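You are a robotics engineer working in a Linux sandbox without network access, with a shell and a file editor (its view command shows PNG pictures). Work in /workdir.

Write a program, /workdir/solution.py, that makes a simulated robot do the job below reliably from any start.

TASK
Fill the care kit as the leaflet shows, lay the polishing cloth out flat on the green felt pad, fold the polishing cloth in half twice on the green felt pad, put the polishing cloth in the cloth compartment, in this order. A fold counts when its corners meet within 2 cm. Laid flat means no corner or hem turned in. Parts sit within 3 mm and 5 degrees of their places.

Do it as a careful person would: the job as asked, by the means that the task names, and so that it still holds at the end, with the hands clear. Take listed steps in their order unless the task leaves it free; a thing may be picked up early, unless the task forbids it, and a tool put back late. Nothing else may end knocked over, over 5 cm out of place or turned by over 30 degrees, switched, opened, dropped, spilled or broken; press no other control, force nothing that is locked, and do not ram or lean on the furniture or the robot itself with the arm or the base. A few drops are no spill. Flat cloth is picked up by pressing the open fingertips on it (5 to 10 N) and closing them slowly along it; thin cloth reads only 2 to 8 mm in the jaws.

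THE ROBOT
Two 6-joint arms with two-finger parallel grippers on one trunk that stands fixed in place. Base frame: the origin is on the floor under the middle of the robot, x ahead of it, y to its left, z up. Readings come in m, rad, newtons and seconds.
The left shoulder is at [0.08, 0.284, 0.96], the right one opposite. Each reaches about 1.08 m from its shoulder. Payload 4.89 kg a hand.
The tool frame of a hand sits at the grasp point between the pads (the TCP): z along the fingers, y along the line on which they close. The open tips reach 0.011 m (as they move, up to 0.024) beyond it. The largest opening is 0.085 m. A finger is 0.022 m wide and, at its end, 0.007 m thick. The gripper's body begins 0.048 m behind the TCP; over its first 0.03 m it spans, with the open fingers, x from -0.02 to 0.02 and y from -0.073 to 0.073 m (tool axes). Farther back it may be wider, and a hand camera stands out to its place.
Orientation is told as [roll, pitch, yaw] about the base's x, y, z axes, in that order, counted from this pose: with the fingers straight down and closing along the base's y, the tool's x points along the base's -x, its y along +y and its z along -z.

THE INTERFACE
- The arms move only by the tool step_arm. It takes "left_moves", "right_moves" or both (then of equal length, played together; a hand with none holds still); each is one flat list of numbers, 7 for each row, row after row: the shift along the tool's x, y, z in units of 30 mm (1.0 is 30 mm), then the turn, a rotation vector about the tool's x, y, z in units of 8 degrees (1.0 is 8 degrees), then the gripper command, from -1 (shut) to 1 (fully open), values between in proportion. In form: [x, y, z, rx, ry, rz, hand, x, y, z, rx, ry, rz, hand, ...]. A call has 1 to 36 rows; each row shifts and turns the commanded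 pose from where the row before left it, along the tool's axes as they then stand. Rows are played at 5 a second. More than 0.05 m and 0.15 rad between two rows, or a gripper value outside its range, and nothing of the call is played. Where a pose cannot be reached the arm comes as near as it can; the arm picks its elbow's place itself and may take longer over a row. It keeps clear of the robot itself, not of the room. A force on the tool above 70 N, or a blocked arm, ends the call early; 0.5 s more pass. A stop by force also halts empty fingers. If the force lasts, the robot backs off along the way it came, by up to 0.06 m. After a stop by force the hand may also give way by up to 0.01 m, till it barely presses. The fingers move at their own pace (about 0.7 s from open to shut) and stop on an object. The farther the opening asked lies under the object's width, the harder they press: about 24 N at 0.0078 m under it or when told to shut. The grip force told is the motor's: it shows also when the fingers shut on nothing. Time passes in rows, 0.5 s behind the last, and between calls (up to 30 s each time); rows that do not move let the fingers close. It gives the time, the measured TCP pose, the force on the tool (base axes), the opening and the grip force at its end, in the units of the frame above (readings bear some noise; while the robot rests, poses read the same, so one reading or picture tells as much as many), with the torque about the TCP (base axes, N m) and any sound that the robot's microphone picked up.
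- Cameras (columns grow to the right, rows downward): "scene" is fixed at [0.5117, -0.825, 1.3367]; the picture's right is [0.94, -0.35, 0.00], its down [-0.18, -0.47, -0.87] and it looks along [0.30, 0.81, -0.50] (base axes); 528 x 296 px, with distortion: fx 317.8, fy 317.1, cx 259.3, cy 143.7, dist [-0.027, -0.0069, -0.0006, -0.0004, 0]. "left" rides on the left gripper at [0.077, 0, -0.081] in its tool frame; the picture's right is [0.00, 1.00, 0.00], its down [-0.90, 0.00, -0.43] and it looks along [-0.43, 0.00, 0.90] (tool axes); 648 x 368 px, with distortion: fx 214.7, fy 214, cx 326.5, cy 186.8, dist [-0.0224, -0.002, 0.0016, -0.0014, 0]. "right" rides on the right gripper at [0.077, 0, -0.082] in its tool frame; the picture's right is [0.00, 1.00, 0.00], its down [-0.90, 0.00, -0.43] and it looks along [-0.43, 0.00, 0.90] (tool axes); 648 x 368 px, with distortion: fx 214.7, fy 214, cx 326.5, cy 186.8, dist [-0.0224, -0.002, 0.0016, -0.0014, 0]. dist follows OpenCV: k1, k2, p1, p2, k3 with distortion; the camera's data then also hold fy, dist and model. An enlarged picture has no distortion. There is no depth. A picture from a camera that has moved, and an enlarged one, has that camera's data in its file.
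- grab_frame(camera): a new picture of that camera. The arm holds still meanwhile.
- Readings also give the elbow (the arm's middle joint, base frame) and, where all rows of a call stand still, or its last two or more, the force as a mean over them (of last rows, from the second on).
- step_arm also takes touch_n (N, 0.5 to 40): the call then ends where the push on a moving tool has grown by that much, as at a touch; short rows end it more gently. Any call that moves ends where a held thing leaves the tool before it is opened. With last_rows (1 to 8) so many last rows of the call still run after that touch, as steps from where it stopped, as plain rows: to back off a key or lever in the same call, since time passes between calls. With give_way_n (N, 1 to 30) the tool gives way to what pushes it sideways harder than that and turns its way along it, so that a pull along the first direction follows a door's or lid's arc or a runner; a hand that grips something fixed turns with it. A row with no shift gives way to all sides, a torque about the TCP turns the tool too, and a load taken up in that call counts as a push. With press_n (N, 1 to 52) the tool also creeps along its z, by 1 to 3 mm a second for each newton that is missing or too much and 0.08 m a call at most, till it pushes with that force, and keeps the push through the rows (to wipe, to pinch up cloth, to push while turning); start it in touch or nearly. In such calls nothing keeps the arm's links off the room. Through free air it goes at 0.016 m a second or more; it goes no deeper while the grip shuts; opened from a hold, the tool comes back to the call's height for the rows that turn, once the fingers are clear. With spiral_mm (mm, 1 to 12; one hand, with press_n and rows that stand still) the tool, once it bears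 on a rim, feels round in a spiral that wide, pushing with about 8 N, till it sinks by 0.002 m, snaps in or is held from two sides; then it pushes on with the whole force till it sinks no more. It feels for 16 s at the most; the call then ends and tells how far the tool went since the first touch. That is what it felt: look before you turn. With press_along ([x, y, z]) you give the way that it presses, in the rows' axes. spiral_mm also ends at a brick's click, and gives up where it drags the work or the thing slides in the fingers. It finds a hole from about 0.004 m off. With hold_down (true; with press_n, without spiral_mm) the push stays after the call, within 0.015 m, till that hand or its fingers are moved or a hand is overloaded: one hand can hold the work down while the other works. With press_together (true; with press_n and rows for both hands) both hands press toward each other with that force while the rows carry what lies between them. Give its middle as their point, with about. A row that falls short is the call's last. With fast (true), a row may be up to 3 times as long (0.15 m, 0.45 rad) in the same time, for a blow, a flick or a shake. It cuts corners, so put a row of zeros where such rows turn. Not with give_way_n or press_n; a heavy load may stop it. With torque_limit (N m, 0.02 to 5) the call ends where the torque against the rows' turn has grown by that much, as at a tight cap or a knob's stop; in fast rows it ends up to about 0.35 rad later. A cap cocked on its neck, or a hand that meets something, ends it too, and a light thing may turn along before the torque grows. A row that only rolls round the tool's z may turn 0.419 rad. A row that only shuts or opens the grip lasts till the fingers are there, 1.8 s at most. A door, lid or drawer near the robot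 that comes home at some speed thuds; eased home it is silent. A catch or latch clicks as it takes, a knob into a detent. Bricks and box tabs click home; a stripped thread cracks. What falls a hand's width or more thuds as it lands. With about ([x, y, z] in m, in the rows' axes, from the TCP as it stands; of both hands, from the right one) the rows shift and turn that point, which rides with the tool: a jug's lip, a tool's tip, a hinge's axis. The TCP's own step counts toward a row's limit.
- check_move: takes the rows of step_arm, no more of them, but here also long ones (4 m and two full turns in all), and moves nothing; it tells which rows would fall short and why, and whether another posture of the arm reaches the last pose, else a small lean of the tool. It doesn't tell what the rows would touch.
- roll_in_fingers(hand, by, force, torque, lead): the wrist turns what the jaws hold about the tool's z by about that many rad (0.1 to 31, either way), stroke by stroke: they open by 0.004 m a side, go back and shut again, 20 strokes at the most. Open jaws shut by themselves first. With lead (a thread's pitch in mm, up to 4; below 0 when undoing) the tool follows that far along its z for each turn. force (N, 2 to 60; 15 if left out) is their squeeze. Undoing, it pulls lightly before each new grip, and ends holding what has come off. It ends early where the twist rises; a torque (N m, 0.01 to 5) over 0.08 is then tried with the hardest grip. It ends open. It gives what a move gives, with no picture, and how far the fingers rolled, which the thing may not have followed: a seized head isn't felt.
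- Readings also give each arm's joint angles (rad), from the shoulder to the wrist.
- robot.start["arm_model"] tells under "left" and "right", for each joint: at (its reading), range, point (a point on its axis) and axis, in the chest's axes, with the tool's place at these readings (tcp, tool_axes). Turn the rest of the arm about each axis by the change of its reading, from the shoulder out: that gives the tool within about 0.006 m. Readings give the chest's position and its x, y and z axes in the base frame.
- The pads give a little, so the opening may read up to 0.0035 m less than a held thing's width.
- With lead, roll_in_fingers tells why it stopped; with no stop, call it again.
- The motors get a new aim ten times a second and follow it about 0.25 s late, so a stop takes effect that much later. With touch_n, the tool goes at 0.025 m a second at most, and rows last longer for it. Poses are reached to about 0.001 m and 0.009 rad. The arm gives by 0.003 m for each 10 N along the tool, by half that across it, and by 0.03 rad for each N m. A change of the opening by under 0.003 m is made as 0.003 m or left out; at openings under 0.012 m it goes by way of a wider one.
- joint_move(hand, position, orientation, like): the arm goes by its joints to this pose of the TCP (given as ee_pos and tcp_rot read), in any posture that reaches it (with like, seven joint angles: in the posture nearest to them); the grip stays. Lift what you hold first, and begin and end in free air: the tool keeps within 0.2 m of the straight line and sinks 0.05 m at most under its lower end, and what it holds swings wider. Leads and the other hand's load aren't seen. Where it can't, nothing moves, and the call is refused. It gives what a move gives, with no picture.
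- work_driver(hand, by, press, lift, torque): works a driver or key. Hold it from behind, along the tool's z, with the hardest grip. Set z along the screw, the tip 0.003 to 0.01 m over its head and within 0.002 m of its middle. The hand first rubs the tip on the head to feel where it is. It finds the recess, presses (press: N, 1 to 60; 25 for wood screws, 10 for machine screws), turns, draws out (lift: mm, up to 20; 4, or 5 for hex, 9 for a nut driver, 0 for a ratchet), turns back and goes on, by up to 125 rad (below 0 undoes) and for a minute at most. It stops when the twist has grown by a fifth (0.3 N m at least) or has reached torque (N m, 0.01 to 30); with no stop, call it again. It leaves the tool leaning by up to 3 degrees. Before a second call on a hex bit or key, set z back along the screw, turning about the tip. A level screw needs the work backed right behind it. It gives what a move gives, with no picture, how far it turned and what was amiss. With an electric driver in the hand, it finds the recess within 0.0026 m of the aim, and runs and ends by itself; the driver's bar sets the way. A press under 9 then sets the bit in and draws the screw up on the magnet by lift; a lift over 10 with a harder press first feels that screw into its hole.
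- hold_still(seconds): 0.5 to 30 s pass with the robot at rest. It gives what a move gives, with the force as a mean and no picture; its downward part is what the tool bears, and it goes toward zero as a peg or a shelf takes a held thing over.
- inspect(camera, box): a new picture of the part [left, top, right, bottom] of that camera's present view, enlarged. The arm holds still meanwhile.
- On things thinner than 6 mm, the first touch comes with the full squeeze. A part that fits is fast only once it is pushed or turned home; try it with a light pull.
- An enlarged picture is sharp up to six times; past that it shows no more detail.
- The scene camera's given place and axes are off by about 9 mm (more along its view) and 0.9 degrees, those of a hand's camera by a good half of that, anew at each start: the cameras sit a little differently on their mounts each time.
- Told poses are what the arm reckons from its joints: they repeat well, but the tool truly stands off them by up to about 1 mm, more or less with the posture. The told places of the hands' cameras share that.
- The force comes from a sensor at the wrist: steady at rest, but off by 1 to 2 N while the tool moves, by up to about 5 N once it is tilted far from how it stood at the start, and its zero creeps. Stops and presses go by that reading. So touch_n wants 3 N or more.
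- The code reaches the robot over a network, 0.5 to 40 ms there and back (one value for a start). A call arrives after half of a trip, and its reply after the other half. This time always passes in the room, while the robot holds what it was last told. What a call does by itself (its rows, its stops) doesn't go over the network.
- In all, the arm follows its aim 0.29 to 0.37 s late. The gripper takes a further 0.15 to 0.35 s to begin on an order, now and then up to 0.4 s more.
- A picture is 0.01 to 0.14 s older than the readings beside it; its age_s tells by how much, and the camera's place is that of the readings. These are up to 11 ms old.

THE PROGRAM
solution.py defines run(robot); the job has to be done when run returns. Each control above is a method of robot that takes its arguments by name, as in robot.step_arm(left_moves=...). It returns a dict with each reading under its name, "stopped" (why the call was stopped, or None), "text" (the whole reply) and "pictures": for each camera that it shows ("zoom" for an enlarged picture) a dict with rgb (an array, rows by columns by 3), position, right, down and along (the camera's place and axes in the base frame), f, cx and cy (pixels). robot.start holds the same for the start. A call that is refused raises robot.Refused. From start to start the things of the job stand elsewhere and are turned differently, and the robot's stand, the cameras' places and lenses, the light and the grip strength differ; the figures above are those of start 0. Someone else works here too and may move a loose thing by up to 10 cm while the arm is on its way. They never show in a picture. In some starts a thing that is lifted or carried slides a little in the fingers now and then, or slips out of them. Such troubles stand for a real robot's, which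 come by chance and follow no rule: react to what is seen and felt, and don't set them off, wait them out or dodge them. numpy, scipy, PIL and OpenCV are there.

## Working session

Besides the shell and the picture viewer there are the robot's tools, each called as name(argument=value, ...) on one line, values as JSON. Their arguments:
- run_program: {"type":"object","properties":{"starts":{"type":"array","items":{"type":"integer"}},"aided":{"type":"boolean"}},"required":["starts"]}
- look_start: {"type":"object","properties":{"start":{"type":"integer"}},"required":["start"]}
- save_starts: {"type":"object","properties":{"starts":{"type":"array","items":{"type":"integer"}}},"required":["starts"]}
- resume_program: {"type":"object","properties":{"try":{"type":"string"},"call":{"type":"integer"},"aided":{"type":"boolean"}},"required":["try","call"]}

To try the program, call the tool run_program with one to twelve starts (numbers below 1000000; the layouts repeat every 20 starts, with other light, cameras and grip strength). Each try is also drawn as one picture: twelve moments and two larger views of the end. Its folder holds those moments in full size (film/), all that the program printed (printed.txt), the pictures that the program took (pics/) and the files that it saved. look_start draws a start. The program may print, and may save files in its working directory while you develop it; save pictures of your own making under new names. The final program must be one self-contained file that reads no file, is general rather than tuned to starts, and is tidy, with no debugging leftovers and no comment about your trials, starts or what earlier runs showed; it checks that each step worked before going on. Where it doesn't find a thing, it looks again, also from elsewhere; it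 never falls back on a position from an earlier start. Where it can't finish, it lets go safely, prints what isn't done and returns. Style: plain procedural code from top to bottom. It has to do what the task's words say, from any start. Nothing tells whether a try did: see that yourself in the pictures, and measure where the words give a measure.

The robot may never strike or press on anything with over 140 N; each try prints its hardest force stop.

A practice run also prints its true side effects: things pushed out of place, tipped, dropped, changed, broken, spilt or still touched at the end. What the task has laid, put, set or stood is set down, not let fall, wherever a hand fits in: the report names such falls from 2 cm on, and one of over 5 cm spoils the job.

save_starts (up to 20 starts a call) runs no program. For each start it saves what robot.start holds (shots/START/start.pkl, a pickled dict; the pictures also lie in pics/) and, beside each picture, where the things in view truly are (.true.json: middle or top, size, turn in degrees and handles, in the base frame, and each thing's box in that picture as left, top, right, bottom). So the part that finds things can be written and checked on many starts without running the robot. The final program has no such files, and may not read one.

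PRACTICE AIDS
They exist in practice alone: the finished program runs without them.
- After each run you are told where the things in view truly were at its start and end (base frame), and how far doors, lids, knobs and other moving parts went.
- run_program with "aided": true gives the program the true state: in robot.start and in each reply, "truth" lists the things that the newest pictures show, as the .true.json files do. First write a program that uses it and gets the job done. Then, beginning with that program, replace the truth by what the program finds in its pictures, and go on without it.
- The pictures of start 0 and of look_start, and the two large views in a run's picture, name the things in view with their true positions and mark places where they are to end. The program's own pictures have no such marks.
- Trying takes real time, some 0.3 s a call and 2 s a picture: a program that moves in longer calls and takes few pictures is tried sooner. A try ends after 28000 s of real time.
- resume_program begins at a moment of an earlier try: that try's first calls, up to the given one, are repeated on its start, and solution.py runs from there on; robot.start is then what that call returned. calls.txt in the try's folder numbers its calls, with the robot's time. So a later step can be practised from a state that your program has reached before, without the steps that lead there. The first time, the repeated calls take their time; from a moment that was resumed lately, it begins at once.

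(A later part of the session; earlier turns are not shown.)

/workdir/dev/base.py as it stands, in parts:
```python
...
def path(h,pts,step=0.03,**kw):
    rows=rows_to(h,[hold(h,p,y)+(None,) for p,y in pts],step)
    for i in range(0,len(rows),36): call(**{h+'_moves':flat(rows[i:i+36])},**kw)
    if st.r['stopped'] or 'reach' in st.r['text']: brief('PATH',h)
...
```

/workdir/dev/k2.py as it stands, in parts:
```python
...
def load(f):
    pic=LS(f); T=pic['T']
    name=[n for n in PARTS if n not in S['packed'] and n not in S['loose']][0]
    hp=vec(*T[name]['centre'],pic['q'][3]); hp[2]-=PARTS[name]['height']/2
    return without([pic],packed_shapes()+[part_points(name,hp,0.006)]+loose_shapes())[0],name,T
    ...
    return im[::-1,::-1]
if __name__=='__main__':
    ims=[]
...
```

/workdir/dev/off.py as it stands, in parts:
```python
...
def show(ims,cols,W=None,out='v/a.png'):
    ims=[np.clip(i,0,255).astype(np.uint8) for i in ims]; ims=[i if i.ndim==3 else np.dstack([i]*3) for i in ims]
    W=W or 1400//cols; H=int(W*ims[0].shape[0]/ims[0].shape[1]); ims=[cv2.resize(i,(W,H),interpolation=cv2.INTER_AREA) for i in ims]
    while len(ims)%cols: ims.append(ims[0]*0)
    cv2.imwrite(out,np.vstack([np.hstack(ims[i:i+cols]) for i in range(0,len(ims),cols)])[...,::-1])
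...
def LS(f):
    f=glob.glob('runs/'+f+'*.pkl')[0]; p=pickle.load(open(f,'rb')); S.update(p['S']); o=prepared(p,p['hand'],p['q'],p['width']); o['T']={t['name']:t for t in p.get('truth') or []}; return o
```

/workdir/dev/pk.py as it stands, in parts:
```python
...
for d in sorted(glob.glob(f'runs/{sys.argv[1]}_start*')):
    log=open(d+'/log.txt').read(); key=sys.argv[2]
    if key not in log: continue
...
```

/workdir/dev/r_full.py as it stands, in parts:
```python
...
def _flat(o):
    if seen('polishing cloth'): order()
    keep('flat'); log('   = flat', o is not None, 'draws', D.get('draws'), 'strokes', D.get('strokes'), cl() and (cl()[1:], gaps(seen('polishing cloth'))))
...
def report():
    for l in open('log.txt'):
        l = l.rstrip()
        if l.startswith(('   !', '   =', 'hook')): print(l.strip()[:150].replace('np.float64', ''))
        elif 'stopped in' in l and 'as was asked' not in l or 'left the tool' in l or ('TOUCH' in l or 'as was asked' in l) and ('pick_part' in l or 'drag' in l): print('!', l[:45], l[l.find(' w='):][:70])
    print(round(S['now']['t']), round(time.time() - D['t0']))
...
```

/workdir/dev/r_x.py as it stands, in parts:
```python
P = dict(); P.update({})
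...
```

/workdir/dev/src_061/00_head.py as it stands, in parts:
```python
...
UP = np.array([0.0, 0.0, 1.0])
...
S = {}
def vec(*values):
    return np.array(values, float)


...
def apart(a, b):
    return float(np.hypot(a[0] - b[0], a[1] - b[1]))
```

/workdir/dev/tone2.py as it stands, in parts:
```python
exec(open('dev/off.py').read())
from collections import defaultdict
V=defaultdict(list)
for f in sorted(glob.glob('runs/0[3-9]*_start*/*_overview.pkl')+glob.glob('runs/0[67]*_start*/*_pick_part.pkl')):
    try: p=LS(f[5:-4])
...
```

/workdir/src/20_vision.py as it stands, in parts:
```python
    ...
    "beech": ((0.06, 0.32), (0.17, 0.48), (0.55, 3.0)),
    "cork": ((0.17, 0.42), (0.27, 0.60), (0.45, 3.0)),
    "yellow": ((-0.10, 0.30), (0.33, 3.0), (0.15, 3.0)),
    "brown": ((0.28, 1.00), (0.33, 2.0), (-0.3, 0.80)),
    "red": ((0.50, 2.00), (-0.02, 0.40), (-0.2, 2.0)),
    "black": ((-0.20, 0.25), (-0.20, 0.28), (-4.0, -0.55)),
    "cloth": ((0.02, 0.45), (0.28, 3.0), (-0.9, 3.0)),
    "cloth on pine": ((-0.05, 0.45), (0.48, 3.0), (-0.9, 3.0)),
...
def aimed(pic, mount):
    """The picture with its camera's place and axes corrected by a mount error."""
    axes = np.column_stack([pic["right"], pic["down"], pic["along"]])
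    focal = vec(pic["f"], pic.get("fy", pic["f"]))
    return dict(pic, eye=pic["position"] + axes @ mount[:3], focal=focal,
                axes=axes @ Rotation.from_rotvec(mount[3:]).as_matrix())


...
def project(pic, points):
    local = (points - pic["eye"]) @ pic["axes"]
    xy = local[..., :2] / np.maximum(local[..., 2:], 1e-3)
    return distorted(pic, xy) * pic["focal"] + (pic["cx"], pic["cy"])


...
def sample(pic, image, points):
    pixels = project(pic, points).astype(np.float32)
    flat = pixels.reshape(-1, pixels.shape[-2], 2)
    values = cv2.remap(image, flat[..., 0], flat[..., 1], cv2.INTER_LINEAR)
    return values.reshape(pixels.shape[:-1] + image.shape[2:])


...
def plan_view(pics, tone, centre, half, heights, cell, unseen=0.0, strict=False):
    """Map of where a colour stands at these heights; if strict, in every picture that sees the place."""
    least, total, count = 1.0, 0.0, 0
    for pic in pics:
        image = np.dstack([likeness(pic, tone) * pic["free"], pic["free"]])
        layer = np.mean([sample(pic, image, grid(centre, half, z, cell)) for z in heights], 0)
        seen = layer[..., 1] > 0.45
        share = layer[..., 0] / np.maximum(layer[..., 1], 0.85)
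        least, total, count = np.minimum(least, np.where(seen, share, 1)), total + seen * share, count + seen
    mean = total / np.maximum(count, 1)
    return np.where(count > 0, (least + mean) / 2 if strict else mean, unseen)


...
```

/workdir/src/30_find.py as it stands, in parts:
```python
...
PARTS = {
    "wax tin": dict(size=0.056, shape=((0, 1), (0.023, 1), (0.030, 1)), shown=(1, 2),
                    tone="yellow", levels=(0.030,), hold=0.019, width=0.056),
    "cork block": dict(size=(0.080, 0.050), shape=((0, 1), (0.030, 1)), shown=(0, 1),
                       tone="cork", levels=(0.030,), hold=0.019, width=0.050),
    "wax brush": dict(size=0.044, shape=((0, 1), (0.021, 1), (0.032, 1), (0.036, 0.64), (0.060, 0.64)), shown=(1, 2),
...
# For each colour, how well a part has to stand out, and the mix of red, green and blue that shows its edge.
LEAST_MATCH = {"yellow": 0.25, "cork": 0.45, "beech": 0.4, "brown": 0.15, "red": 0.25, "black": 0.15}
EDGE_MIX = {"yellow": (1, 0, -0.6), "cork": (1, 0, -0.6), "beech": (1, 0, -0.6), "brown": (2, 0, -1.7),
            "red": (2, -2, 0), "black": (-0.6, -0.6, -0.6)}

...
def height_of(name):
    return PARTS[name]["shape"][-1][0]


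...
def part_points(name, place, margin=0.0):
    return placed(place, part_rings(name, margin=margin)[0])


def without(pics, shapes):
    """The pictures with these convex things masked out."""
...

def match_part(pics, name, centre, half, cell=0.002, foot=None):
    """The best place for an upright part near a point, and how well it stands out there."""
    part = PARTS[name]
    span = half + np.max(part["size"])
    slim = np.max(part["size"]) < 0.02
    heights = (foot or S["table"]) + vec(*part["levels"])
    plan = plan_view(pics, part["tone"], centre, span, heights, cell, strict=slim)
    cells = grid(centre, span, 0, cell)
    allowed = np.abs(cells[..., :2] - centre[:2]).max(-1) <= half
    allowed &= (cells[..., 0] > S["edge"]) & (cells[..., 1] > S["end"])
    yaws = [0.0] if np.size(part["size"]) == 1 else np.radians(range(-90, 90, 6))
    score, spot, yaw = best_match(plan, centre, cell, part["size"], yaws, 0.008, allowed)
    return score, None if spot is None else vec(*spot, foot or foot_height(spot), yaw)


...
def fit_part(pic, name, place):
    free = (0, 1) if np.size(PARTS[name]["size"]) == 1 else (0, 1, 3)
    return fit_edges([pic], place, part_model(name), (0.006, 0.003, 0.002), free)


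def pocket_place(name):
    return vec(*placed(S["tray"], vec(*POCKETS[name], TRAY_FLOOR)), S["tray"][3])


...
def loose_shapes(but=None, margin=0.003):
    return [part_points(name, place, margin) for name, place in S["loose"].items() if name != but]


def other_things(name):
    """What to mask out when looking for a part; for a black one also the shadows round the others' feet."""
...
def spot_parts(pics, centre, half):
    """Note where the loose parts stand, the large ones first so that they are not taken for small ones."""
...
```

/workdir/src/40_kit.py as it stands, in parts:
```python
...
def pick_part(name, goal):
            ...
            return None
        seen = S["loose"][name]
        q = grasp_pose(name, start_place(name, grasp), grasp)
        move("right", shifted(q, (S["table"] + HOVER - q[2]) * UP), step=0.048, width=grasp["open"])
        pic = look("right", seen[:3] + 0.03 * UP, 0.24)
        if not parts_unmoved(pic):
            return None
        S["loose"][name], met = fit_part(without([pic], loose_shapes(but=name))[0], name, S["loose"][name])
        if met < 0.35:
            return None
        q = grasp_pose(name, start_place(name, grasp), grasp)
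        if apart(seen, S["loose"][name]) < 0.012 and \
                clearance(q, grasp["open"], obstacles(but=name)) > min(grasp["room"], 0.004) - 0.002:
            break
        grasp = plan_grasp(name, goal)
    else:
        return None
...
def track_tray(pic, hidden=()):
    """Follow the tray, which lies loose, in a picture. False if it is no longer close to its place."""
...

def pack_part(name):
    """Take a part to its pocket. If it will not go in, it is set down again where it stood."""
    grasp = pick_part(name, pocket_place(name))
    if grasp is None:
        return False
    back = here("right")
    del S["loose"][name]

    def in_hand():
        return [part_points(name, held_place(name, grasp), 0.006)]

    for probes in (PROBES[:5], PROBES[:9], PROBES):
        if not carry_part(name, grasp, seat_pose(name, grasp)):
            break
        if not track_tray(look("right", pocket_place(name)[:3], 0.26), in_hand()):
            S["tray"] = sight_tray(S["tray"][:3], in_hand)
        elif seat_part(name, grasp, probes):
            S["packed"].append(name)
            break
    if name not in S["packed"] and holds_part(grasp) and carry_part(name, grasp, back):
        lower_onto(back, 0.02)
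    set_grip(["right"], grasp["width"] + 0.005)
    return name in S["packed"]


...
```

```bash
cd /workdir; python3 - <<'E'
p='src/20_vision.py'; s=open(p).read()
s=s.replace('''    "yellow": ((-0.10, 0.30), (0.33, 3.0), (0.15, 3.0)),
''','''    "lacquer": ((-0.10, 0.185), (0.35, 3.0), (0.3, 3.0)),
    "yellow": ((-0.10, 0.30), (0.43, 3.0), (0.15, 3.0)),
''')
s=s.replace('"cork": ((0.17, 0.42), (0.27, 0.60), (0.45, 3.0))','"cork": ((0.17, 0.42), (0.27, 0.48), (0.45, 3.0))')
open(p,'w').write(s)
p='src/30_find.py'; s=open(p).read()
s=s.replace('tone="yellow", levels=(0.030,)','tone="lacquer", levels=(0.030,)')
s=s.replace('LEAST_MATCH = {"yellow": 0.25,','LEAST_MATCH = {"lacquer": 0.25, "yellow": 0.25,')
s=s.replace('''EDGE_MIX = {"yellow": (1, 0, -0.6), "cork": (1, 0, -0.6), "beech": (1, 0, -0.6), "brown": (2, 0, -1.7),
            "red": (2, -2, 0), "black": (-0.6, -0.6, -0.6)}''','''EDGE_MIX = {"lacquer": (1, 0, -0.6), "yellow": (1, 0, -0.6), "cork": (1, 0, -0.6), "beech": (1, 0, -0.6),
            "brown": (2, 0, -1.7), "red": (2, -2, 0), "black": (-0.6, -0.6, -0.6)}''')
open(p,'w').write(s)
E
cat > dev/ov.py <<'E'
exec(open('dev/off.py').read())
from multiprocessing import Pool
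def one(d):
    fs=sorted(glob.glob(d+'/*_overview.pkl'))[:2]
    try: pics=[LS(f[5:-4]) for f in fs]
    except Exception as e: return d+' '+repr(e)
    T={}; [T.update(p['T']) for p in pics]
    if S.get('end') is None: S['end']=S['tray'][1]-0.45
    c=S['tray'][:3]+(-0.08,-0.05,0); S['loose']={}; out=d[5:]+' '
    for name in PARTS:
        m=without(pics, other_things(name)); score,place=match_part(m,name,c,0.45)
        other=match_part(without(m,[part_points(name,vec(*T[name]['centre'][:2],0.74,np.radians(T[name].get('yaw',0))),0.012)]),name,c,0.45)[0] if name in T else -1
        if score>LEAST_MATCH[PARTS[name]['tone']]: S['loose'][name]=place
        out+=f"{name[:5]} {round(apart(place,T[name]['centre'])*1000) if name in T else '?':>3} {score:.2f}/{other:.2f} | "
    return out
if __name__=='__main__':
    ds=[d for d in sorted(glob.glob(sys.argv[1] if len(sys.argv)>1 else 'runs/0[3-9]*_start*')) if glob.glob(d+'/*_overview.pkl')]
    with Pool(4) as P:
        for o in P.imap(one,ds): print(o)
E
nproc; time python3 dev/ov.py
```

```text
2
034_start40 wax t   2 0.62/0.22 | cork    3 0.90/0.21 | wax b   3 0.53/0.08 | oil b   2 0.46/0.27 | red w   4 0.69/0.25 | yello   3 0.60/0.00 | black   2 0.50/0.35 | 
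034_start51 wax t   4 0.37/0.14 | cork    2 0.78/0.05 | wax b   2 0.62/0.12 | oil b   2 0.47/0.21 | red w   2 0.71/0.22 | yello   3 0.54/0.00 | black   1 0.38/0.14 | 
061_start60 wax t   2 0.65/0.21 | cork    2 0.89/0.21 | wax b   3 0.52/0.06 | oil b   2 0.46/0.27 | red w   1 0.68/0.26 | yello   2 0.58/0.00 | black   3 0.57/0.43 | 
061_start61 wax t   2 0.89/0.23 | cork    1 0.88/0.18 | wax b   1 0.72/0.07 | oil b   1 0.48/0.30 | red w   0 0.63/0.27 | yello   4 0.52/0.00 | black   2 0.23/0.09 | 
061_start62 wax t   2 0.85/0.15 | cork    4 0.87/0.16 | wax b   3 0.56/0.14 | oil b   3 0.52/0.20 | red w   3 0.63/0.35 | yello   2 0.33/0.00 | black   1 0.27/0.08 | 
061_start63 wax t   2 0.53/0.20 | cork    0 0.90/0.17 | wax b   1 0.52/0.10 | oil b   1 0.51/0.29 | red w   1 0.56/0.30 | yello   3 0.60/0.00 | black   3 0.15/0.05 | 
061_start64 wax t   0 0.46/0.22 | cork    2 0.89/0.20 | wax b   1 0.71/0.10 | oil b   1 0.49/0.29 | red w   1 0.68/0.32 | yello   0 0.56/0.00 | black   6 0.31/0.17 | 
061_start65 wax t   0 0.85/0.18 | cork    2 0.82/0.17 | wax b   1 0.61/0.09 | oil b   0 0.45/0.24 | red w   1 0.68/0.23 | yello   2 0.22/0.00 | black   3 0.42/0.12 | 
061_start66 wax t   4 0.74/0.19 | cork    2 0.90/0.10 | wax b   1 0.59/0.07 | oil b   3 0.49/0.26 | red w   2 0.60/0.27 | yello   2 0.40/0.00 | black   5 0.46/0.30 | 
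061_start67 wax t   0 0.59/0.16 | cork    3 0.86/0.19 | wax b   3 0.56/0.12 | oil b   5 0.66/0.21 | red w   2 0.62/0.37 | yello   3 0.51/0.00 | black   3 0.50/0.43 | 
061_start68 wax t   4 0.47/0.13 | cork    2 0.83/0.16 | wax b   2 0.55/0.11 | oil b   3 0.46/0.22 | red w   0 0.65/0.34 | yello   2 0.50/0.00 | black   6 0.52/0.41 | 
061_start69 wax t   2 0.47/0.25 | cork    1 0.85/0.08 | wax b   1 0.64/0.07 | oil b   3 0.52/0.27 | red w   1 0.61/0.36 | yello   2 0.60/0.00 | black   2 0.34/0.10 | 
061_start70 wax t   3 0.55/0.15 | cork    4 0.77/0.22 | wax b   3 0.67/0.13 | oil b   2 0.35/0.31 | red w   5 0.61/0.26 | yello   4 0.57/0.00 | black   3 0.36/0.14 | 
061_start71 wax t   3 0.42/0.13 | cork    4 0.80/0.19 | wax b   2 0.62/0.17 | oil b   2 0.46/0.22 | red w   2 0.69/0.30 | yello   3 0.55/0.00 | black   2 0.33/0.10 | 
062_start80 wax t   3 0.51/0.21 | cork    2 0.91/0.20 | wax b   1 0.51/0.05 | oil b   3 0.47/0.24 | red w   1 0.71/0.28 | yello   1 0.57/0.00 | black   4 0.49/0.43 | 
062_start83 wax t   5 0.45/0.20 | cork    1 0.87/0.10 | wax b   1 0.51/0.08 | oil b   2 0.51/0.21 | red w   2 0.56/0.30 | yello   5 0.59/0.00 | black   6 0.16/0.06 | 
078_start101 wax t   2 0.82/0.25 | cork    1 0.82/0.12 | wax b   2 0.67/0.08 | oil b   1 0.47/0.22 | red w   0 0.63/0.36 | yello   3 0.52/0.00 | black   3 0.21/0.06 | 
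078_start102 wax t   2 0.90/0.17 | cork    3 0.88/0.21 | wax b   4 0.60/0.16 | oil b   5 0.53/0.30 | red w   4 0.64/0.27 | yello   2 0.43/0.00 | black   0 0.29/0.11 | 
078_start104 wax t   1 0.45/0.22 | cork    3 0.90/0.17 | wax b   2 0.67/0.09 | oil b   0 0.50/0.26 | red w   1 0.65/0.27 | yello   2 0.58/0.00 | black   6 0.29/0.12 | 
078_start105 wax t   2 0.78/0.19 | cork    2 0.62/0.17 | wax b   1 0.65/0.08 | oil b   0 0.48/0.29 | red w   3 0.67/0.34 | yello   1 0.28/0.00 | black   3 0.47/0.08 | 
078_start106 wax t   1 0.71/0.19 | cork    2 0.90/0.17 | wax b   3 0.64/0.10 | oil b   1 0.52/0.29 | red w   2 0.60/0.41 | yello   2 0.46/0.00 | black   7 0.44/0.23 | 
078_start109 wax t   2 0.46/0.25 | cork    2 0.87/0.19 | wax b   3 0.64/0.11 | oil b   2 0.53/0.34 | red w   0 0.58/0.26 | yello   1 0.60/0.00 | black   2 0.36/0.18 | 
078_start111 wax t   2 0.47/0.14 | cork    1 0.82/0.17 | wax b   2 0.63/0.11 | oil b   1 0.48/0.18 | red w   0 0.69/0.27 | yello   3 0.60/0.00 | black   2 0.44/0.04 | 
078_start112 wax t   1 0.68/0.13 | cork    1 0.91/0.23 | wax b   1 0.63/0.16 | oil b   2 0.53/0.27 | red w   1 0.65/0.36 | yello   3 0.53/0.00 | black   6 0.48/0.10 | 
real	0m39.285s
user	1m6.433s
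sys	0m9.249s
```

```bash
cd /workdir; sed -i 's/LEAST_MATCH = {"lacquer": 0.25, "yellow": 0.25, "cork": 0.45, "beech": 0.4, "brown": 0.15, "red": 0.25, "black": 0.15}/LEAST_MATCH = {"lacquer": 0.29, "yellow": 0.12, "cork": 0.42, "beech": 0.32, "brown": 0.2, "red": 0.3, "black": 0.12}/' src/30_find.py
python3 - <<'E'
exec(open('dev/off.py').read())
ims=[]
for d in ['runs/061_start60','runs/061_start67','runs/061_start68','runs/061_start63']:
    fs=sorted(glob.glob(d+'/*_overview.pkl'))[:2]; pics=[LS(f[5:-4]) for f in fs]
    T={}; [T.update(p['T']) for p in pics]
    if S.get('end') is None: S['end']=S['tray'][1]-0.45
    c=S['tray'][:3]+(-0.08,-0.05,0); spot_parts(pics,c,0.45); name='black wax stick'
    m=without(pics, other_things(name))
    o=match_part(without(m,[part_points(name,vec(*T[name]['centre'][:2],0.74,0),0.012)]),name,c,0.45); print(o,T[name]['centre'])
    for p in pics:
        im=p['rgb'].copy(); u=project(p,o[1][:3]+0.03*UP).astype(int); cv2.circle(im,(int(u[0]),int(u[1])),14,(255,0,255),1); ims.append(im[::-1,::-1])
show(ims,2,700)
E
```

```text
(0.42870402336120605, array([ 0.7391, -0.1771,  0.7391,  0.    ])) [0.776, -0.425, 0.771]
(0.43041926622390747, array([ 0.6863, -0.2387,  0.74  ,  0.    ])) [0.66, -0.5, 0.771]
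(0.4107478857040405, array([ 0.7251, -0.2195,  0.7393,  0.    ])) [0.84, -0.419, 0.771]
(0.052162881940603256, array([ 0.9027, -0.6001,  0.7392,  0.    ])) [0.673, -0.459, 0.771]
```

View /workdir/v/a.png

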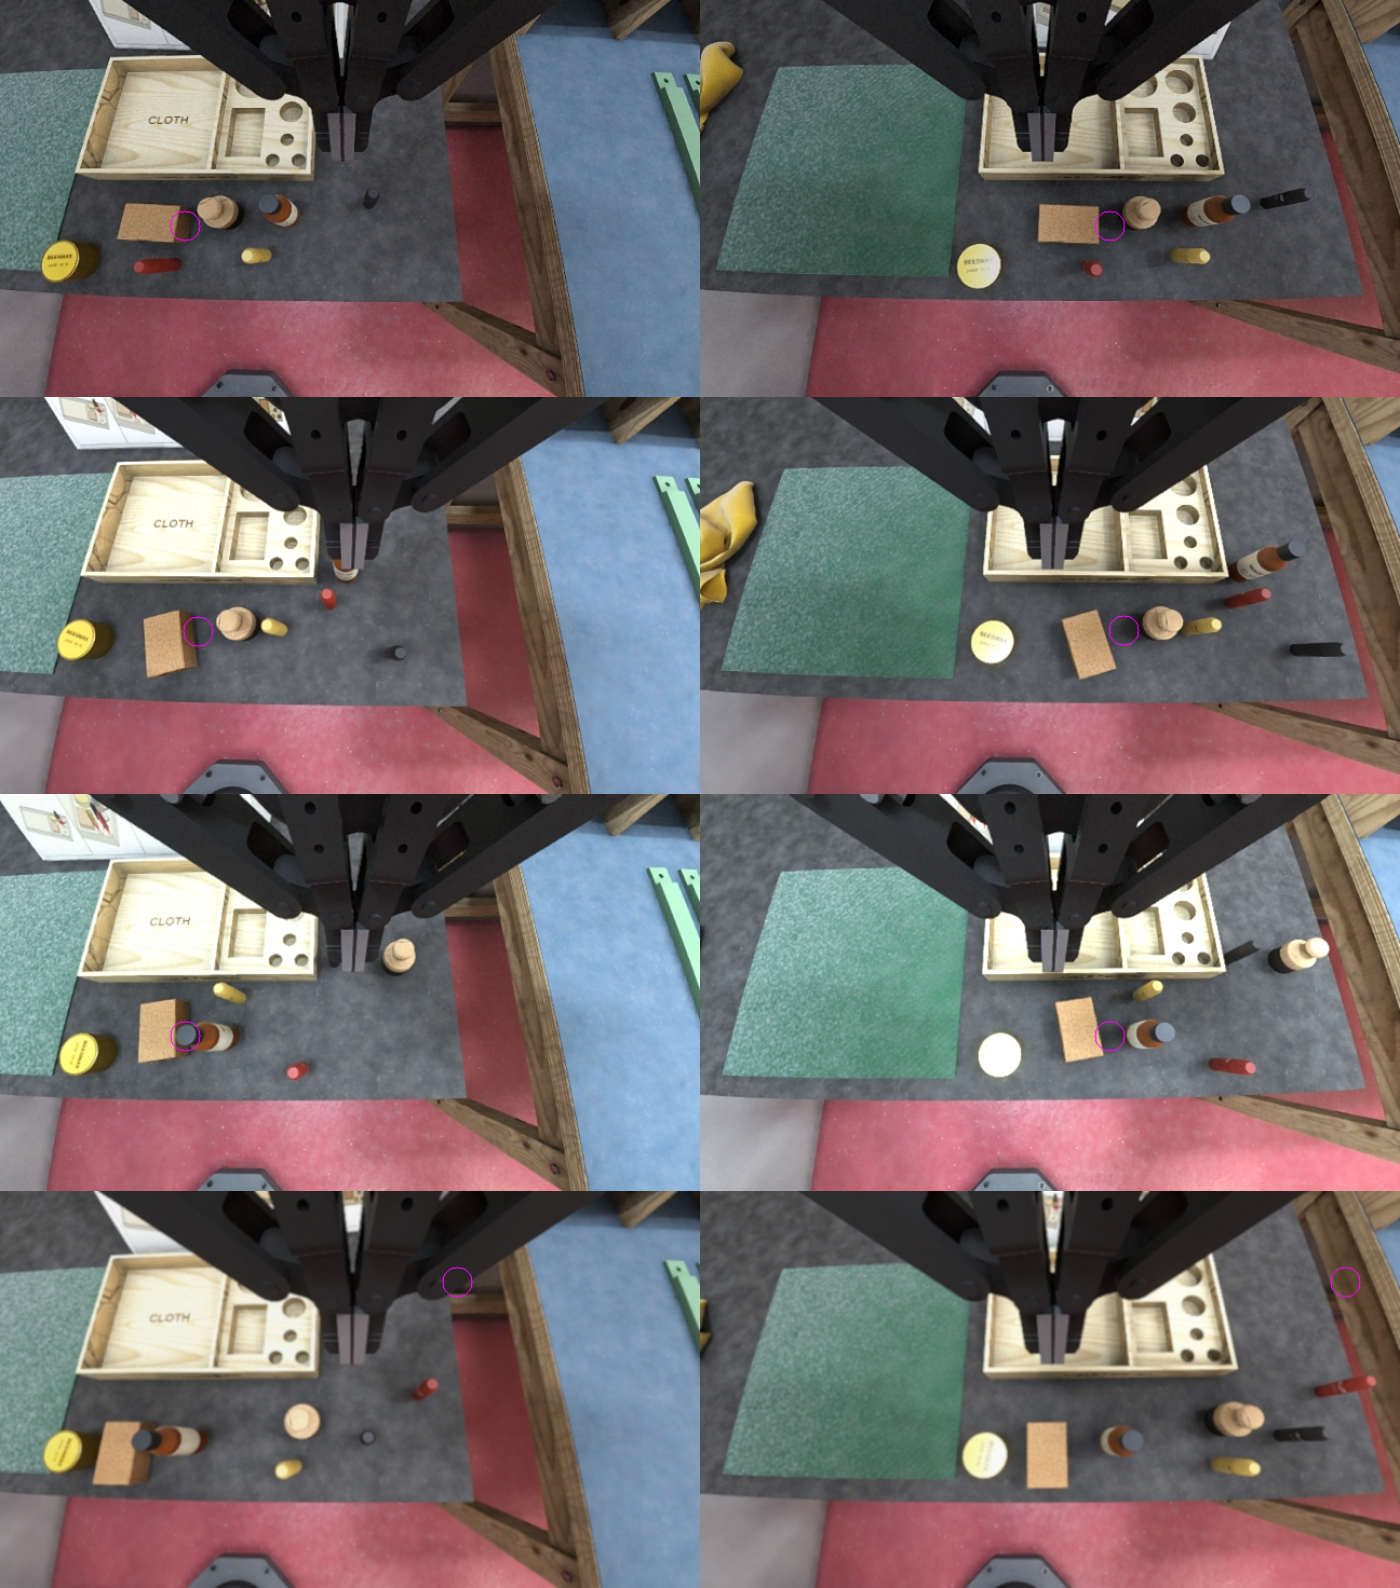

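```bash
cd /workdir; python3 - <<'E'
p='src/20_vision.py'; s=open(p).read()
s=s.replace('''    mean = total / np.maximum(count, 1)
    return np.where(count > 0, (least + mean) / 2 if strict else mean, unseen)''','''    mean = total / np.maximum(count, 1)
    return np.where(count > 0, (least + mean) / 2 * (count / len(pics)) ** 0.6 if strict else mean, unseen)''')
open(p,'w').write(s)
E
cat > dev/pp.py <<'E'
exec(open('dev/off.py').read())
from multiprocessing import Pool
def one(f):
    p=LS(f[5:-4]); T=p['T']; out=[]
    for name in list(S['loose']):
        if name in T and apart(S['loose'][name],T[name]['centre'])>0.02: return []
    if not S['loose']: return []
    target=min(S['loose'],key=lambda n:apart(S['loose'][n],p['q']))
    for name, place in S["loose"].items():
        masked = without([p], other_things(name))[0]
        if sample(masked, masked["free"], part_points(name, place)[None]).mean() > 0.6:
            score, found = match_part([masked], name, place, 0.03, 0.001); S['loose'][name]=found if found is not None else place
            out.append((name,name==target,score,f))
    pl,met=fit_part(without([p], loose_shapes(but=target))[0], target, S["loose"][target])
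    out.append((target,'met',met,f)); 
    if target in T: out.append((target,'err',-apart(pl,T[target]['centre'])*1000,f))
    return out
if __name__=='__main__':
    fs=sorted(glob.glob(sys.argv[1] if len(sys.argv)>1 else 'runs/0[67]*_start*/*_pick_part.pkl'))
    with Pool(2) as P: R=sum(P.map(one,fs),[])
    for n in PARTS:
        for k in (True,False,'met','err'):
            r=sorted((s,f) for a,b,s,f in R if a==n and b==k)
            if r: print(n,k,len(r),[round(float(s),2) for s,f in r[:5]],'med',round(float(r[len(r)//2][0]),2),r[0][1][5:-14])
E
python3 dev/pp.py; python3 dev/ov.py | cut -d'|' -f5-
```

```text
wax tin True 24 [0.83, 0.86, 0.87, 0.88, 0.88] med 0.94 078_start112/011
wax tin met 24 [0.74, 0.75, 0.76, 0.76, 0.76] med 0.82 061_start61/011
wax tin err 24 [-3.26, -1.84, -1.46, -1.36, -1.29] med -0.97 078_start109/024
cork block True 22 [0.9, 0.92, 0.92, 0.93, 0.93] med 0.95 061_start68/013
cork block False 21 [0.38, 0.4, 0.56, 0.7, 0.87] med 0.92 078_start106/011
cork block met 22 [0.7, 0.73, 0.73, 0.73, 0.77] med 0.86 061_start68/013
cork block err 22 [-2.43, -1.67, -1.65, -1.61, -1.41] med -1.03 061_start68/013
wax brush True 20 [0.66, 0.67, 0.69, 0.7, 0.73] med 0.77 062_start80/015
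wax brush False 15 [0.42, 0.46, 0.48, 0.52, 0.53] med 0.62 061_start60/013
wax brush met 20 [0.79, 0.82, 0.82, 0.82, 0.82] med 0.85 061_start60/015
wax brush err 20 [-1.61, -1.46, -1.41, -1.37, -1.26] med -0.72 062_start80/015
oil bottle True 23 [0.49, 0.5, 0.51, 0.51, 0.52] med 0.54 061_start62/017
oil bottle False 26 [0.46, 0.46, 0.47, 0.48, 0.48] med 0.61 061_start63/013
oil bottle met 23 [0.84, 0.84, 0.84, 0.85, 0.85] med 0.87 061_start60/017
oil bottle err 23 [-2.08, -1.83, -1.6, -1.57, -1.57] med -1.11 061_start69/017
red wax stick True 22 [0.55, 0.56, 0.57, 0.57, 0.57] med 0.6 061_start70/022
red wax stick False 49 [0.45, 0.5, 0.51, 0.51, 0.51] med 0.57 061_start60/013
red wax stick met 22 [1.0, 1.0, 1.0, 1.0, 1.0] med 1.0 061_start60/019
red wax stick err 22 [-2.02, -1.82, -1.75, -1.69, -1.64] med -1.11 061_start64/019
yellow wax stick True 22 [0.59, 0.6, 0.6, 0.6, 0.61] med 0.62 078_start112/021
yellow wax stick False 41 [0.31, 0.34, 0.5, 0.51, 0.52] med 0.57 062_start83/015
yellow wax stick met 22 [0.98, 0.98, 0.98, 0.98, 0.99] med 1.0 061_start60/021
yellow wax stick err 22 [-1.44, -1.43, -1.39, -1.3, -1.29] med -0.99 061_start68/021
black wax stick True 23 [0.45, 0.46, 0.46, 0.47, 0.5] med 0.57 061_start61/023
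black wax stick False 61 [0.1, 0.14, 0.24, 0.28, 0.3] med 0.55 061_start70/017
black wax stick met 23 [0.76, 0.8, 0.82, 0.82, 0.84] med 0.92 061_start68/023
black wax stick err 23 [-1.66, -1.44, -1.25, -1.17, -1.13] med -0.7 062_start80/023
 red w   4 0.69/0.14 | yello   3 0.60/0.00 | black   2 0.50/0.23 | 
 red w   2 0.71/0.13 | yello   3 0.54/0.00 | black   1 0.38/0.09 | 
 red w   1 0.68/0.15 | yello   2 0.58/0.00 | black   3 0.57/0.28 | 
 red w   0 0.63/0.15 | yello   4 0.34/0.00 | black   2 0.23/0.06 | 
 red w   3 0.63/0.21 | yello   2 0.33/0.00 | black   1 0.27/0.05 | 
 red w   1 0.56/0.20 | yello   3 0.60/0.00 | black   3 0.15/0.03 | 
 red w   1 0.68/0.19 | yello   0 0.56/0.00 | black   6 0.21/0.11 | 
 red w   1 0.68/0.14 | yello   2 0.22/0.00 | black   3 0.42/0.08 | 
 red w   2 0.60/0.15 | yello   2 0.40/0.00 | black   5 0.46/0.20 | 
 red w   2 0.62/0.22 | yello   3 0.51/0.00 | black   3 0.50/0.28 | 
 red w   0 0.65/0.21 | yello   2 0.50/0.00 | black   6 0.34/0.27 | 
 red w   1 0.49/0.22 | yello   2 0.60/0.00 | black   2 0.34/0.07 | 
 red w   5 0.61/0.15 | yello   4 0.57/0.00 | black   3 0.36/0.12 | 
 red w   2 0.69/0.18 | yello   3 0.55/0.00 | black   2 0.33/0.06 | 
 red w   1 0.71/0.16 | yello   1 0.57/0.00 | black   4 0.49/0.28 | 
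 red w   2 0.56/0.20 | yello   5 0.59/0.00 | black   6 0.16/0.04 | 
 red w   0 0.63/0.22 | yello   3 0.34/0.00 | black   3 0.21/0.04 | 
 red w   4 0.64/0.16 | yello   2 0.43/0.00 | black   0 0.29/0.07 | 
 red w   1 0.65/0.16 | yello   2 0.58/0.00 | black   6 0.19/0.08 | 
 red w   3 0.67/0.20 | yello   1 0.28/0.00 | black   3 0.47/0.06 | 
 red w   2 0.60/0.25 | yello   2 0.46/0.00 | black   7 0.44/0.15 | 
 red w   0 0.48/0.15 | yello   1 0.60/0.00 | black   2 0.36/0.12 | 
 red w   0 0.69/0.16 | yello   3 0.60/0.00 | black   1 0.44/0.02 | 
 red w   1 0.65/0.21 | yello   3 0.53/0.00 | black   4 0.41/0.06 | 
```

```bash
cd /workdir; sed -i 's/if met < 0.35:/if met < 0.55:/' src/40_kit.py
python3 - <<'E'
exec(open('dev/off.py').read())
ims=[]
for d in sorted(glob.glob('runs/078_start*')):
    f=sorted(glob.glob(d+'/*_look_down.pkl'))[0]; p=LS(f[5:-4]); track_tray(p); o=''
    for n in PARTS:
        pl=pocket_place(n)
        m=without([p],[part_points(k,pocket_place(k),0.002) for k in PARTS if k!=n and height_of(k)>=height_of(n)-0.005])
        s,at=match_part(m,n,pl,0.012,0.001,foot=pl[2])
        o+=f"{n[:5]} {s:.2f} {apart(at,pl)*1000:.0f} | "
    print(d[5:],o); ims.append(p['rgb'][::-1,::-1])
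show(ims[:4],2,700)
E
```

```text
078_start101 wax t 0.89 1 | cork  0.98 2 | wax b 0.46 6 | oil b 0.45 2 | red w 0.74 3 | yello 0.78 1 | black 0.09 3 | 
078_start102 wax t 0.85 0 | cork  0.98 1 | wax b 0.48 6 | oil b 0.46 1 | red w 0.77 3 | yello 0.86 1 | black 0.11 2 | 
078_start104 wax t 0.89 0 | cork  0.96 2 | wax b 0.45 5 | oil b 0.46 3 | red w 0.77 4 | yello 0.44 1 | black 0.07 2 | 
078_start105 wax t 0.89 1 | cork  0.92 2 | wax b 0.46 5 | oil b 0.46 3 | red w 0.76 3 | yello 0.36 1 | black 0.07 2 | 
078_start106 wax t 0.90 1 | cork  0.98 1 | wax b 0.49 6 | oil b 0.47 0 | red w 0.75 3 | yello 0.63 1 | black 0.05 3 | 
078_start109 wax t 0.90 2 | cork  0.98 1 | wax b 0.46 6 | oil b 0.48 2 | red w 0.73 4 | yello 0.66 1 | black 0.14 3 | 
078_start111 wax t 0.89 0 | cork  0.98 1 | wax b 0.41 6 | oil b 0.48 2 | red w 0.77 3 | yello 0.88 0 | black 0.09 2 | 
078_start112 wax t 0.90 1 | cork  0.99 0 | wax b 0.45 5 | oil b 0.46 2 | red w 0.75 2 | yello 0.86 1 | black 0.10 2 | 
```

View /workdir/v/a.png

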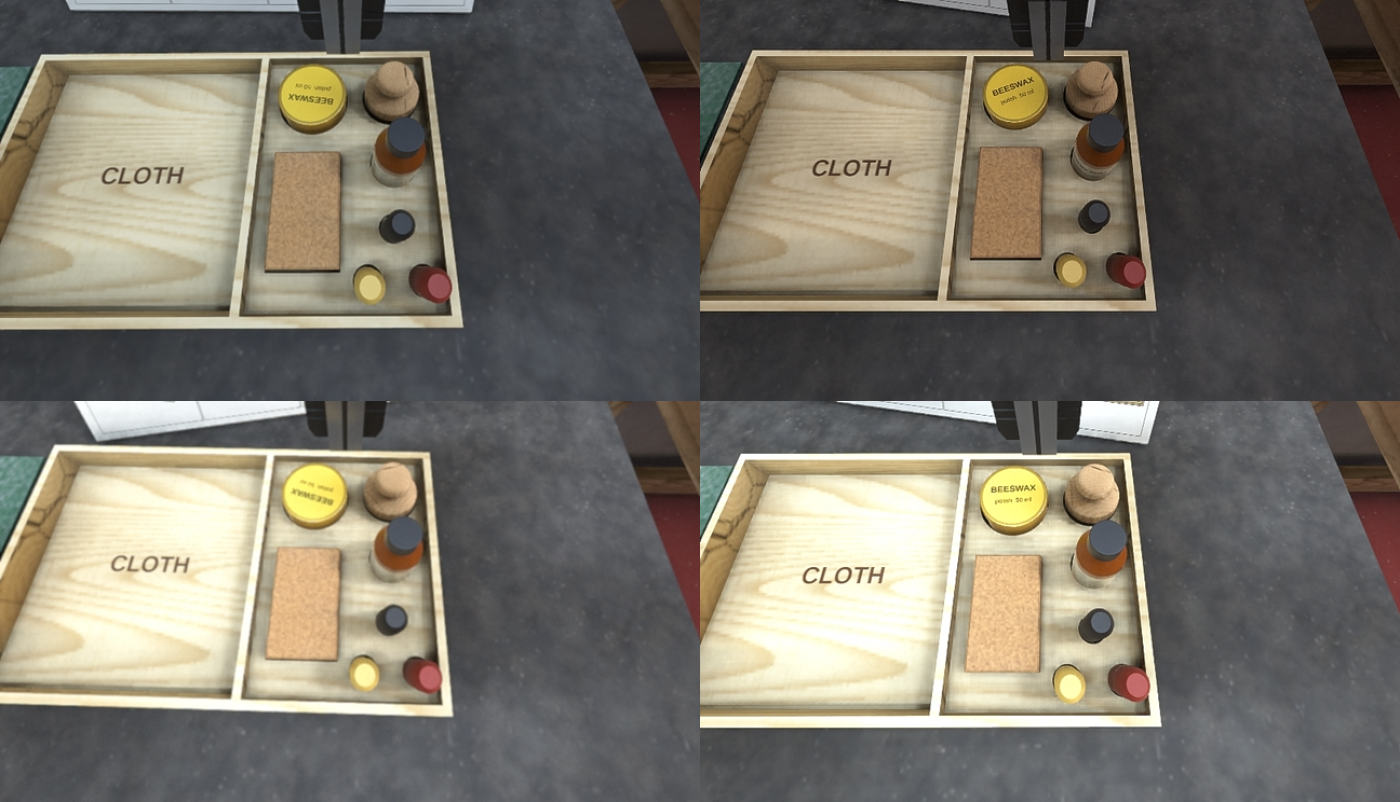

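```bash
cd /workdir; python3 - <<'E'
exec(open('dev/off.py').read())
import re
for d in sorted(glob.glob('runs/0[3-9]*_start*')):
    if not glob.glob(d+'/*_overview.pkl'): continue
    first={}; ev=[]
    for f in sorted(glob.glob(d+'/0*.pkl')):
        p=pickle.load(open(f,'rb'))
        if 'S' not in p: continue
        for t in p.get('truth') or []:
            n=t['name']; c=t.get('centre') or t.get('top')
            if n in PARTS and (n in p['S']['packed'] or 'pack_part' in f and n not in p['S']['loose']): continue
            if n=='polishing cloth' and int(os.path.basename(f)[:3])>24: continue
            if n in first and np.linalg.norm(np.subtract(c,first[n]))>0.008: ev.append((os.path.basename(f)[:-4],n,first[n],c))
            first[n]=c
    log=open(d+'/log.txt').read()
    print(d[5:],[e for e in ev if e[1]!='polishing cloth'][:3],[l[:40] for l in log.split('\n') if 'left the tool' in l], re.findall(r'! held.*',log))
E
```

```text
034_start40 [] [] []
034_start51 [] ['#45 t=62.8 pack_part/carry_part r q=[0.7'] []
061_start60 [] [] []
061_start61 [('026_sight_tray', 'black wax stick', [0.673, -0.094, 0.771], [0.763, -0.171, 0.977])] [] ['! held black wax stick [-102.4, 131.5, -42.0]']
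061_start62 [('021_overview', 'red wax stick', [0.731, -0.386, 0.771], [0.821, -0.337, 0.78]), ('030_sight_tray', 'red wax stick', [0.821, -0.337, 0.78], [0.78, -0.221, 0.981])] [] ['! held red wax stick [-46.8, 149.2, -36.3]']
061_start63 [('025_sight_tray', 'black wax stick', [0.673, -0.459, 0.771], [0.712, -0.221, 0.978]), ('026_sight_tray', 'black wax stick', [0.712, -0.221, 0.978], [0.713, -0.369, 0.978]), ('027_overview', 'black wax stick', [0.713, -0.369, 0.978], [0.83, -0.353, 0.793])] [] ['! held black wax stick [-117.0, -14.5, -41.4]']
061_start64 [] [] []
061_start65 [('025_sight_tray', 'black wax stick', [0.647, -0.393, 0.771], [0.71, -0.269, 0.976])] [] ['! held black wax stick [-165.0, -110.0, -41.2]']
061_start66 [] [] []
061_start67 [] [] []
061_start68 [] [] []
061_start69 [] [] []
061_start70 [] [] []
061_start71 [] [] []
062_start80 [] [] []
062_start83 [] [] []
078_start101 [] [] []
078_start102 [] [] []
078_start104 [('012_sight_tray', 'wax tin', [0.712, -0.344, 0.756], [0.66, -0.424, 0.756])] [] []
078_start105 [] [] []
078_start106 [] ['#182 t=334.6 stow_cloth/lay_in_compartme'] []
078_start109 [('013_sight_tray', 'cork block', [0.683, -0.308, 0.755], [0.689, -0.291, 0.755]), ('021_sight_tray', 'wax tin', [0.653, -0.19, 0.756], [0.646, -0.235, 0.756])] [] []
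078_start111 [] [] []
078_start112 [] [] []
```

```bash
cd /workdir; tail -28 runs/078_start106/log.txt | cut -c1-250; sed -n 26,40p runs/078_start104/log.txt | cut -c1-200
```

```text
   corners [[0.857, 0.184], [0.717, 0.184], [0.717, 0.039], [0.859, 0.04]] blunt 0.017 area 0.247
STATE packet 168
   = packet True [0.145, 0.15] 0.981 [[-2, 3, 2], [2, -1, -1], [-3, 2, 2], 'max', 8]
#169 t=303.0 stow_cloth/park l q=[0.5922, 0.526, 0.9885, 0.003, 0.002, -0.004] F=[0.4, -0.4, -0.2] w=0.0  
#170 t=305.2 view_tray/look_down r q=[0.8727, -0.1483, 0.9297, -0.002, -0.007, -0.003] F=[0.1, -0.8, -0.1] w=0.0  
#171 PIC 036_look_down right
   tray True [0.863, -0.2189, 0.7394, 0.0] [('care kit tray', [0.862, -0.219, 0.757], -90.0)]
#172 t=308.0 stow_cloth/slide_to_edge r q=[0.7286, 0.1103, 0.7676, 0.009, 0.011, 0.0021] F=[0.1, -0.3, 0.3] w=0.04  
#173 t=309.6 stow_cloth/slide_to_edge r q=[0.7283, 0.1112, 0.7484, -0.0, -0.002, 0.002] F=[0.5, -0.7, 3.0] w=0.04  
#174 t=310.7 stow_cloth/slide_to_edge r q=[0.7284, 0.111, 0.7479, 0.0, 0.0, 0.002] F=[0.5, -0.6, 5.7] w=0.04  
#175 t=315.7 stow_cloth/slide_to_edge r q=[0.6006, 0.1105, 0.7413, -0.0, 0.004, -0.005] F=[1.9, 0.1, 3.4] w=0.04  
#176 t=317.4 stow_cloth/slide_to_edge r q=[0.588, 0.1108, 0.7405, -0.002, -0.002, 0.0] F=[2.1, -0.3, 6.4] w=0.04  
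#177 t=318.8 stow_cloth/slide_to_edge r q=[0.5869, 0.1113, 0.7967, -0.002, -0.007, 0.001] F=[0.5, -0.2, -0.2] w=0.04  
   = slid [[1, 2, 1], [30, -14, 2], [-18, 0, 2], 'max', 35]
#179 t=324.3 stow_cloth/grasp_crease r q=[0.5975, 0.1111, 0.7395, -1.5704, 1.203, 0.0031] F=[-0.3, 0.0, -1.9] w=0.0481  
#180 t=326.5 stow_cloth/grasp_crease r q=[0.5887, 0.111, 0.7421, -1.5636, 1.197, 0.006] F=[0.1, -0.3, -1.4] w=0.0013  
   = crease True 0.0013
#181 t=332.4 stow_cloth/lay_in_compartment r q=[0.7268, -0.1504, 0.9262, -1.576, 0.499, -0.0026] F=[-0.5, -0.3, -1.3] w=0.0008  
#182 t=334.6 stow_cloth/lay_in_compartment r q=[0.7826, -0.1486, 0.8854, -1.5714, 0.399, 0.0018] F=[-0.1, -0.5, -0.8] w=0.0 stopped in row 7 (right hand): the held thing left the tool; the commanded pose is now the 
#183 t=338.1 stow_cloth/lay_in_compartment r q=[0.9216, -0.1491, 0.7638, -1.5712, 0.199, 0.0019] F=[-0.3, -0.7, -0.1] w=0.0  
#184 t=341.1 stow_cloth/lay_in_compartment r q=[0.929, -0.1489, 0.8632, -1.5712, 0.199, 0.0019] F=[0.5, -0.1, -0.5] w=0.0221  
#185 t=344.4 view_tray/look_down r q=[0.875, -0.1487, 0.9292, -0.002, 0.002, -0.009] F=[0.2, -0.6, -0.5] w=0.0  
#186 PIC 037_look_down right
   tray True [0.8631, -0.2187, 0.7394, -0.0006] [('care kit tray', [0.862, -0.219, 0.757], -90.0)]
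   cloth ([[0.728, -0.066, 0.741], [0.68, -0.111, 0.743], [0.725, -0.108, 0.743], [0.73, -0.059, 0.742]], 0.811, 0.19) [7, 42, 45, 49, 66, 72]
   = end False [[48, 45, -2], [5, 49, -1], [24, 5, 0], 'max', 72]
#187 t=345.6 leave/park l q=[0.593, 0.5261, 0.9896, 0.003, 0.0, -0.002] F=[0.1, 0.1, 0.0] w=0.0  
#188 t=348.0 leave/park r q=[0.5927, -0.3353, 0.9888, 0.005, -0.0001, 0.011] F=[0.3, -0.2, -0.1] w=0.0  
#21 PIC 010_overview right
   spot {'wax tin': 3, 'cork block': 3, 'wax brush': 2, 'oil bottle': 0, 'red wax stick': 1, 'yellow wax stick': 1, 'black wax stick': 6}
   plan {'turn': 0.0, 'along': 0.0, 'width': 0.056, 'lean': 0.0, 'end': 0.698, 'start': 0.524, 'open': 0.076, 'room': 0.003}
#22 t=32.6 pack_part/pick_part r q=[0.7142, -0.3431, 0.8573, 0.523, 0.0051, 0.0052] F=[0.0, -0.3, 0.2] w=0.0763  
#23 PIC 011_pick_part right
   fit wax tin [0.7119, -0.3439, 0.7393, 0.0] 0.86 err [-0.1, 0.1] [0.712, -0.344, 0.756]
#24 t=34.2 pack_part/pick_part r q=[0.7126, -0.344, 0.7774, 0.524, -0.0015, -0.0055] F=[0.1, -0.3, 1.1] w=0.0763  
#25 t=35.8 pack_part/pick_part r q=[0.7116, -0.3434, 0.7537, 0.524, -0.0025, 0.0043] F=[-0.3, 0.2, 0.9] w=0.0763  
#26 t=37.8 pick_part/set_grip r q=[0.7116, -0.3434, 0.7537, 0.524, -0.0025, 0.0043] F=[0.1, 0.3, 1.0] w=0.0  
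#27 t=39.6 pick_part/set_grip r q=[0.7116, -0.3434, 0.7537, 0.524, -0.0025, 0.0043] F=[0.1, 0.2, 0.9] w=0.0768  
#28 t=40.8 fill_kit/rise r q=[0.7112, -0.3436, 0.8574, 0.524, -0.0008, 0.0053] F=[0.5, -0.2, -0.7] w=0.0768  
#29 t=42.4 fill_kit/sight_tray r q=[0.7115, -0.27, 0.979, -0.0068, -0.101, -0.0023] F=[0.1, -0.8, -0.1] w=0.0768  
#30 PIC 012_sight_tray right
#31 t=44.4 fill_kit/overview r q=[0.7125, -0.1916, 0.9599, 0.0046, -0.199, 0.003] F=[-0.2, -0.4, 0.6] w=0.0  
#32 PIC 013_overview right
```

```bash
cd /workdir; python3 - <<'E'
p='src/20_vision.py'; s=open(p).read()
s=s.replace('''    "cloth": ((0.02''','''    "black on pine": ((-0.30, 0.25), (-0.40, 0.12), (-4.0, 0.45)),
    "cloth": ((0.02''')
open(p,'w').write(s)
p='src/30_find.py'; s=open(p).read()
s=s.replace('''def match_part(pics, name, centre, half, cell=0.002, foot=None):''','''def match_part(pics, name, centre, half, cell=0.002, foot=None, tone=None):''')
s=s.replace('plan = plan_view(pics, part["tone"], centre, span, heights, cell, strict=slim)','plan = plan_view(pics, tone or part["tone"], centre, span, heights, cell, strict=slim)')
open(p,'w').write(s)
E
python3 - <<'E'
exec(open('dev/off.py').read())
def sc(p):
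    o=''
    for n in PARTS:
        pl=pocket_place(n)
        m=without([p],[part_points(k,pocket_place(k),0.002) for k in S['packed'] if k!=n and height_of(k)>=height_of(n)-0.005])
        s,at=match_part(m,n,pl,0.008,0.001,foot=pl[2],tone='black on pine' if 'black' in n else None)
        o+=f"{n[:5]} {s:.2f} {apart(at,pl)*1000:.0f} | "
    return o
for d in sorted(glob.glob('runs/078_start*')+glob.glob('runs/061_start6[06789]')):
    f=sorted(glob.glob(d+'/*_look_down.pkl'))
    if not f: continue
    p=LS(f[0][5:-4]); track_tray(p); print(d[5:],sc(p))
for d in sorted(glob.glob('runs/078_start*')):
    f=sorted(glob.glob(d+'/*_pack_part.pkl'))[0]; LS(f[5:-4]); keepS=dict(S)
    p=LS(sorted(glob.glob(d+'/*_survey.pkl'))[-1][5:-4]); S.update(keepS); p=aimed(p,S['mount']['right']); print('empty',d[5:],p['hand'],sc(p))
E
```

```text
078_start101 wax t 0.89 1 | cork  0.98 2 | wax b 0.46 6 | oil b 0.45 2 | red w 0.74 3 | yello 0.78 1 | black 0.76 5 | 
078_start102 wax t 0.85 0 | cork  0.98 1 | wax b 0.48 6 | oil b 0.46 1 | red w 0.77 3 | yello 0.86 1 | black 0.73 4 | 
078_start104 wax t 0.89 0 | cork  0.96 2 | wax b 0.45 5 | oil b 0.46 3 | red w 0.77 4 | yello 0.44 1 | black 0.76 3 | 
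078_start105 wax t 0.89 1 | cork  0.92 2 | wax b 0.46 5 | oil b 0.46 3 | red w 0.76 3 | yello 0.36 1 | black 0.76 5 | 
078_start106 wax t 0.90 1 | cork  0.98 1 | wax b 0.49 6 | oil b 0.47 0 | red w 0.75 3 | yello 0.63 1 | black 0.74 5 | 
078_start109 wax t 0.90 2 | cork  0.98 1 | wax b 0.46 6 | oil b 0.48 2 | red w 0.73 4 | yello 0.66 1 | black 0.71 6 | 
078_start111 wax t 0.89 0 | cork  0.98 1 | wax b 0.41 6 | oil b 0.48 2 | red w 0.77 3 | yello 0.88 0 | black 0.74 4 | 
078_start112 wax t 0.90 1 | cork  0.99 0 | wax b 0.45 5 | oil b 0.46 2 | red w 0.75 2 | yello 0.86 1 | black 0.74 3 | 
empty 078_start101 right wax t 0.07 7 | cork  0.00 7 | wax b -0.01 7 | oil b 0.00 10 | red w 0.00 10 | yello 0.00 6 | black 0.00 8 | 
empty 078_start102 right wax t 0.08 7 | cork  0.00 7 | wax b 0.06 9 | oil b 0.00 8 | red w 0.00 10 | yello 0.00 4 | black 0.00 6 | 
empty 078_start104 right wax t 0.05 8 | cork  0.00 2 | wax b -0.05 9 | oil b 0.00 10 | red w 0.00 10 | yello 0.00 5 | black 0.00 9 | 
empty 078_start105 right wax t 0.07 7 | cork  0.01 5 | wax b -0.02 8 | oil b 0.00 10 | red w 0.00 10 | yello 0.00 6 | black 0.00 9 | 
empty 078_start106 right wax t 0.07 7 | cork  0.00 8 | wax b 0.05 7 | oil b 0.00 10 | red w 0.00 10 | yello 0.00 3 | black 0.00 4 | 
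empty 078_start109 right wax t 0.08 7 | cork  0.00 1 | wax b 0.07 8 | oil b 0.00 10 | red w 0.00 10 | yello 0.00 4 | black 0.00 7 | 
empty 078_start111 right wax t 0.05 7 | cork  0.00 2 | wax b 0.07 7 | oil b 0.00 10 | red w 0.00 10 | yello 0.00 6 | black 0.00 8 | 
empty 078_start112 right wax t 0.04 7 | cork  0.00 3 | wax b 0.06 10 | oil b 0.00 10 | red w 0.00 10 | yello 0.00 7 | black 0.00 7 | 
```

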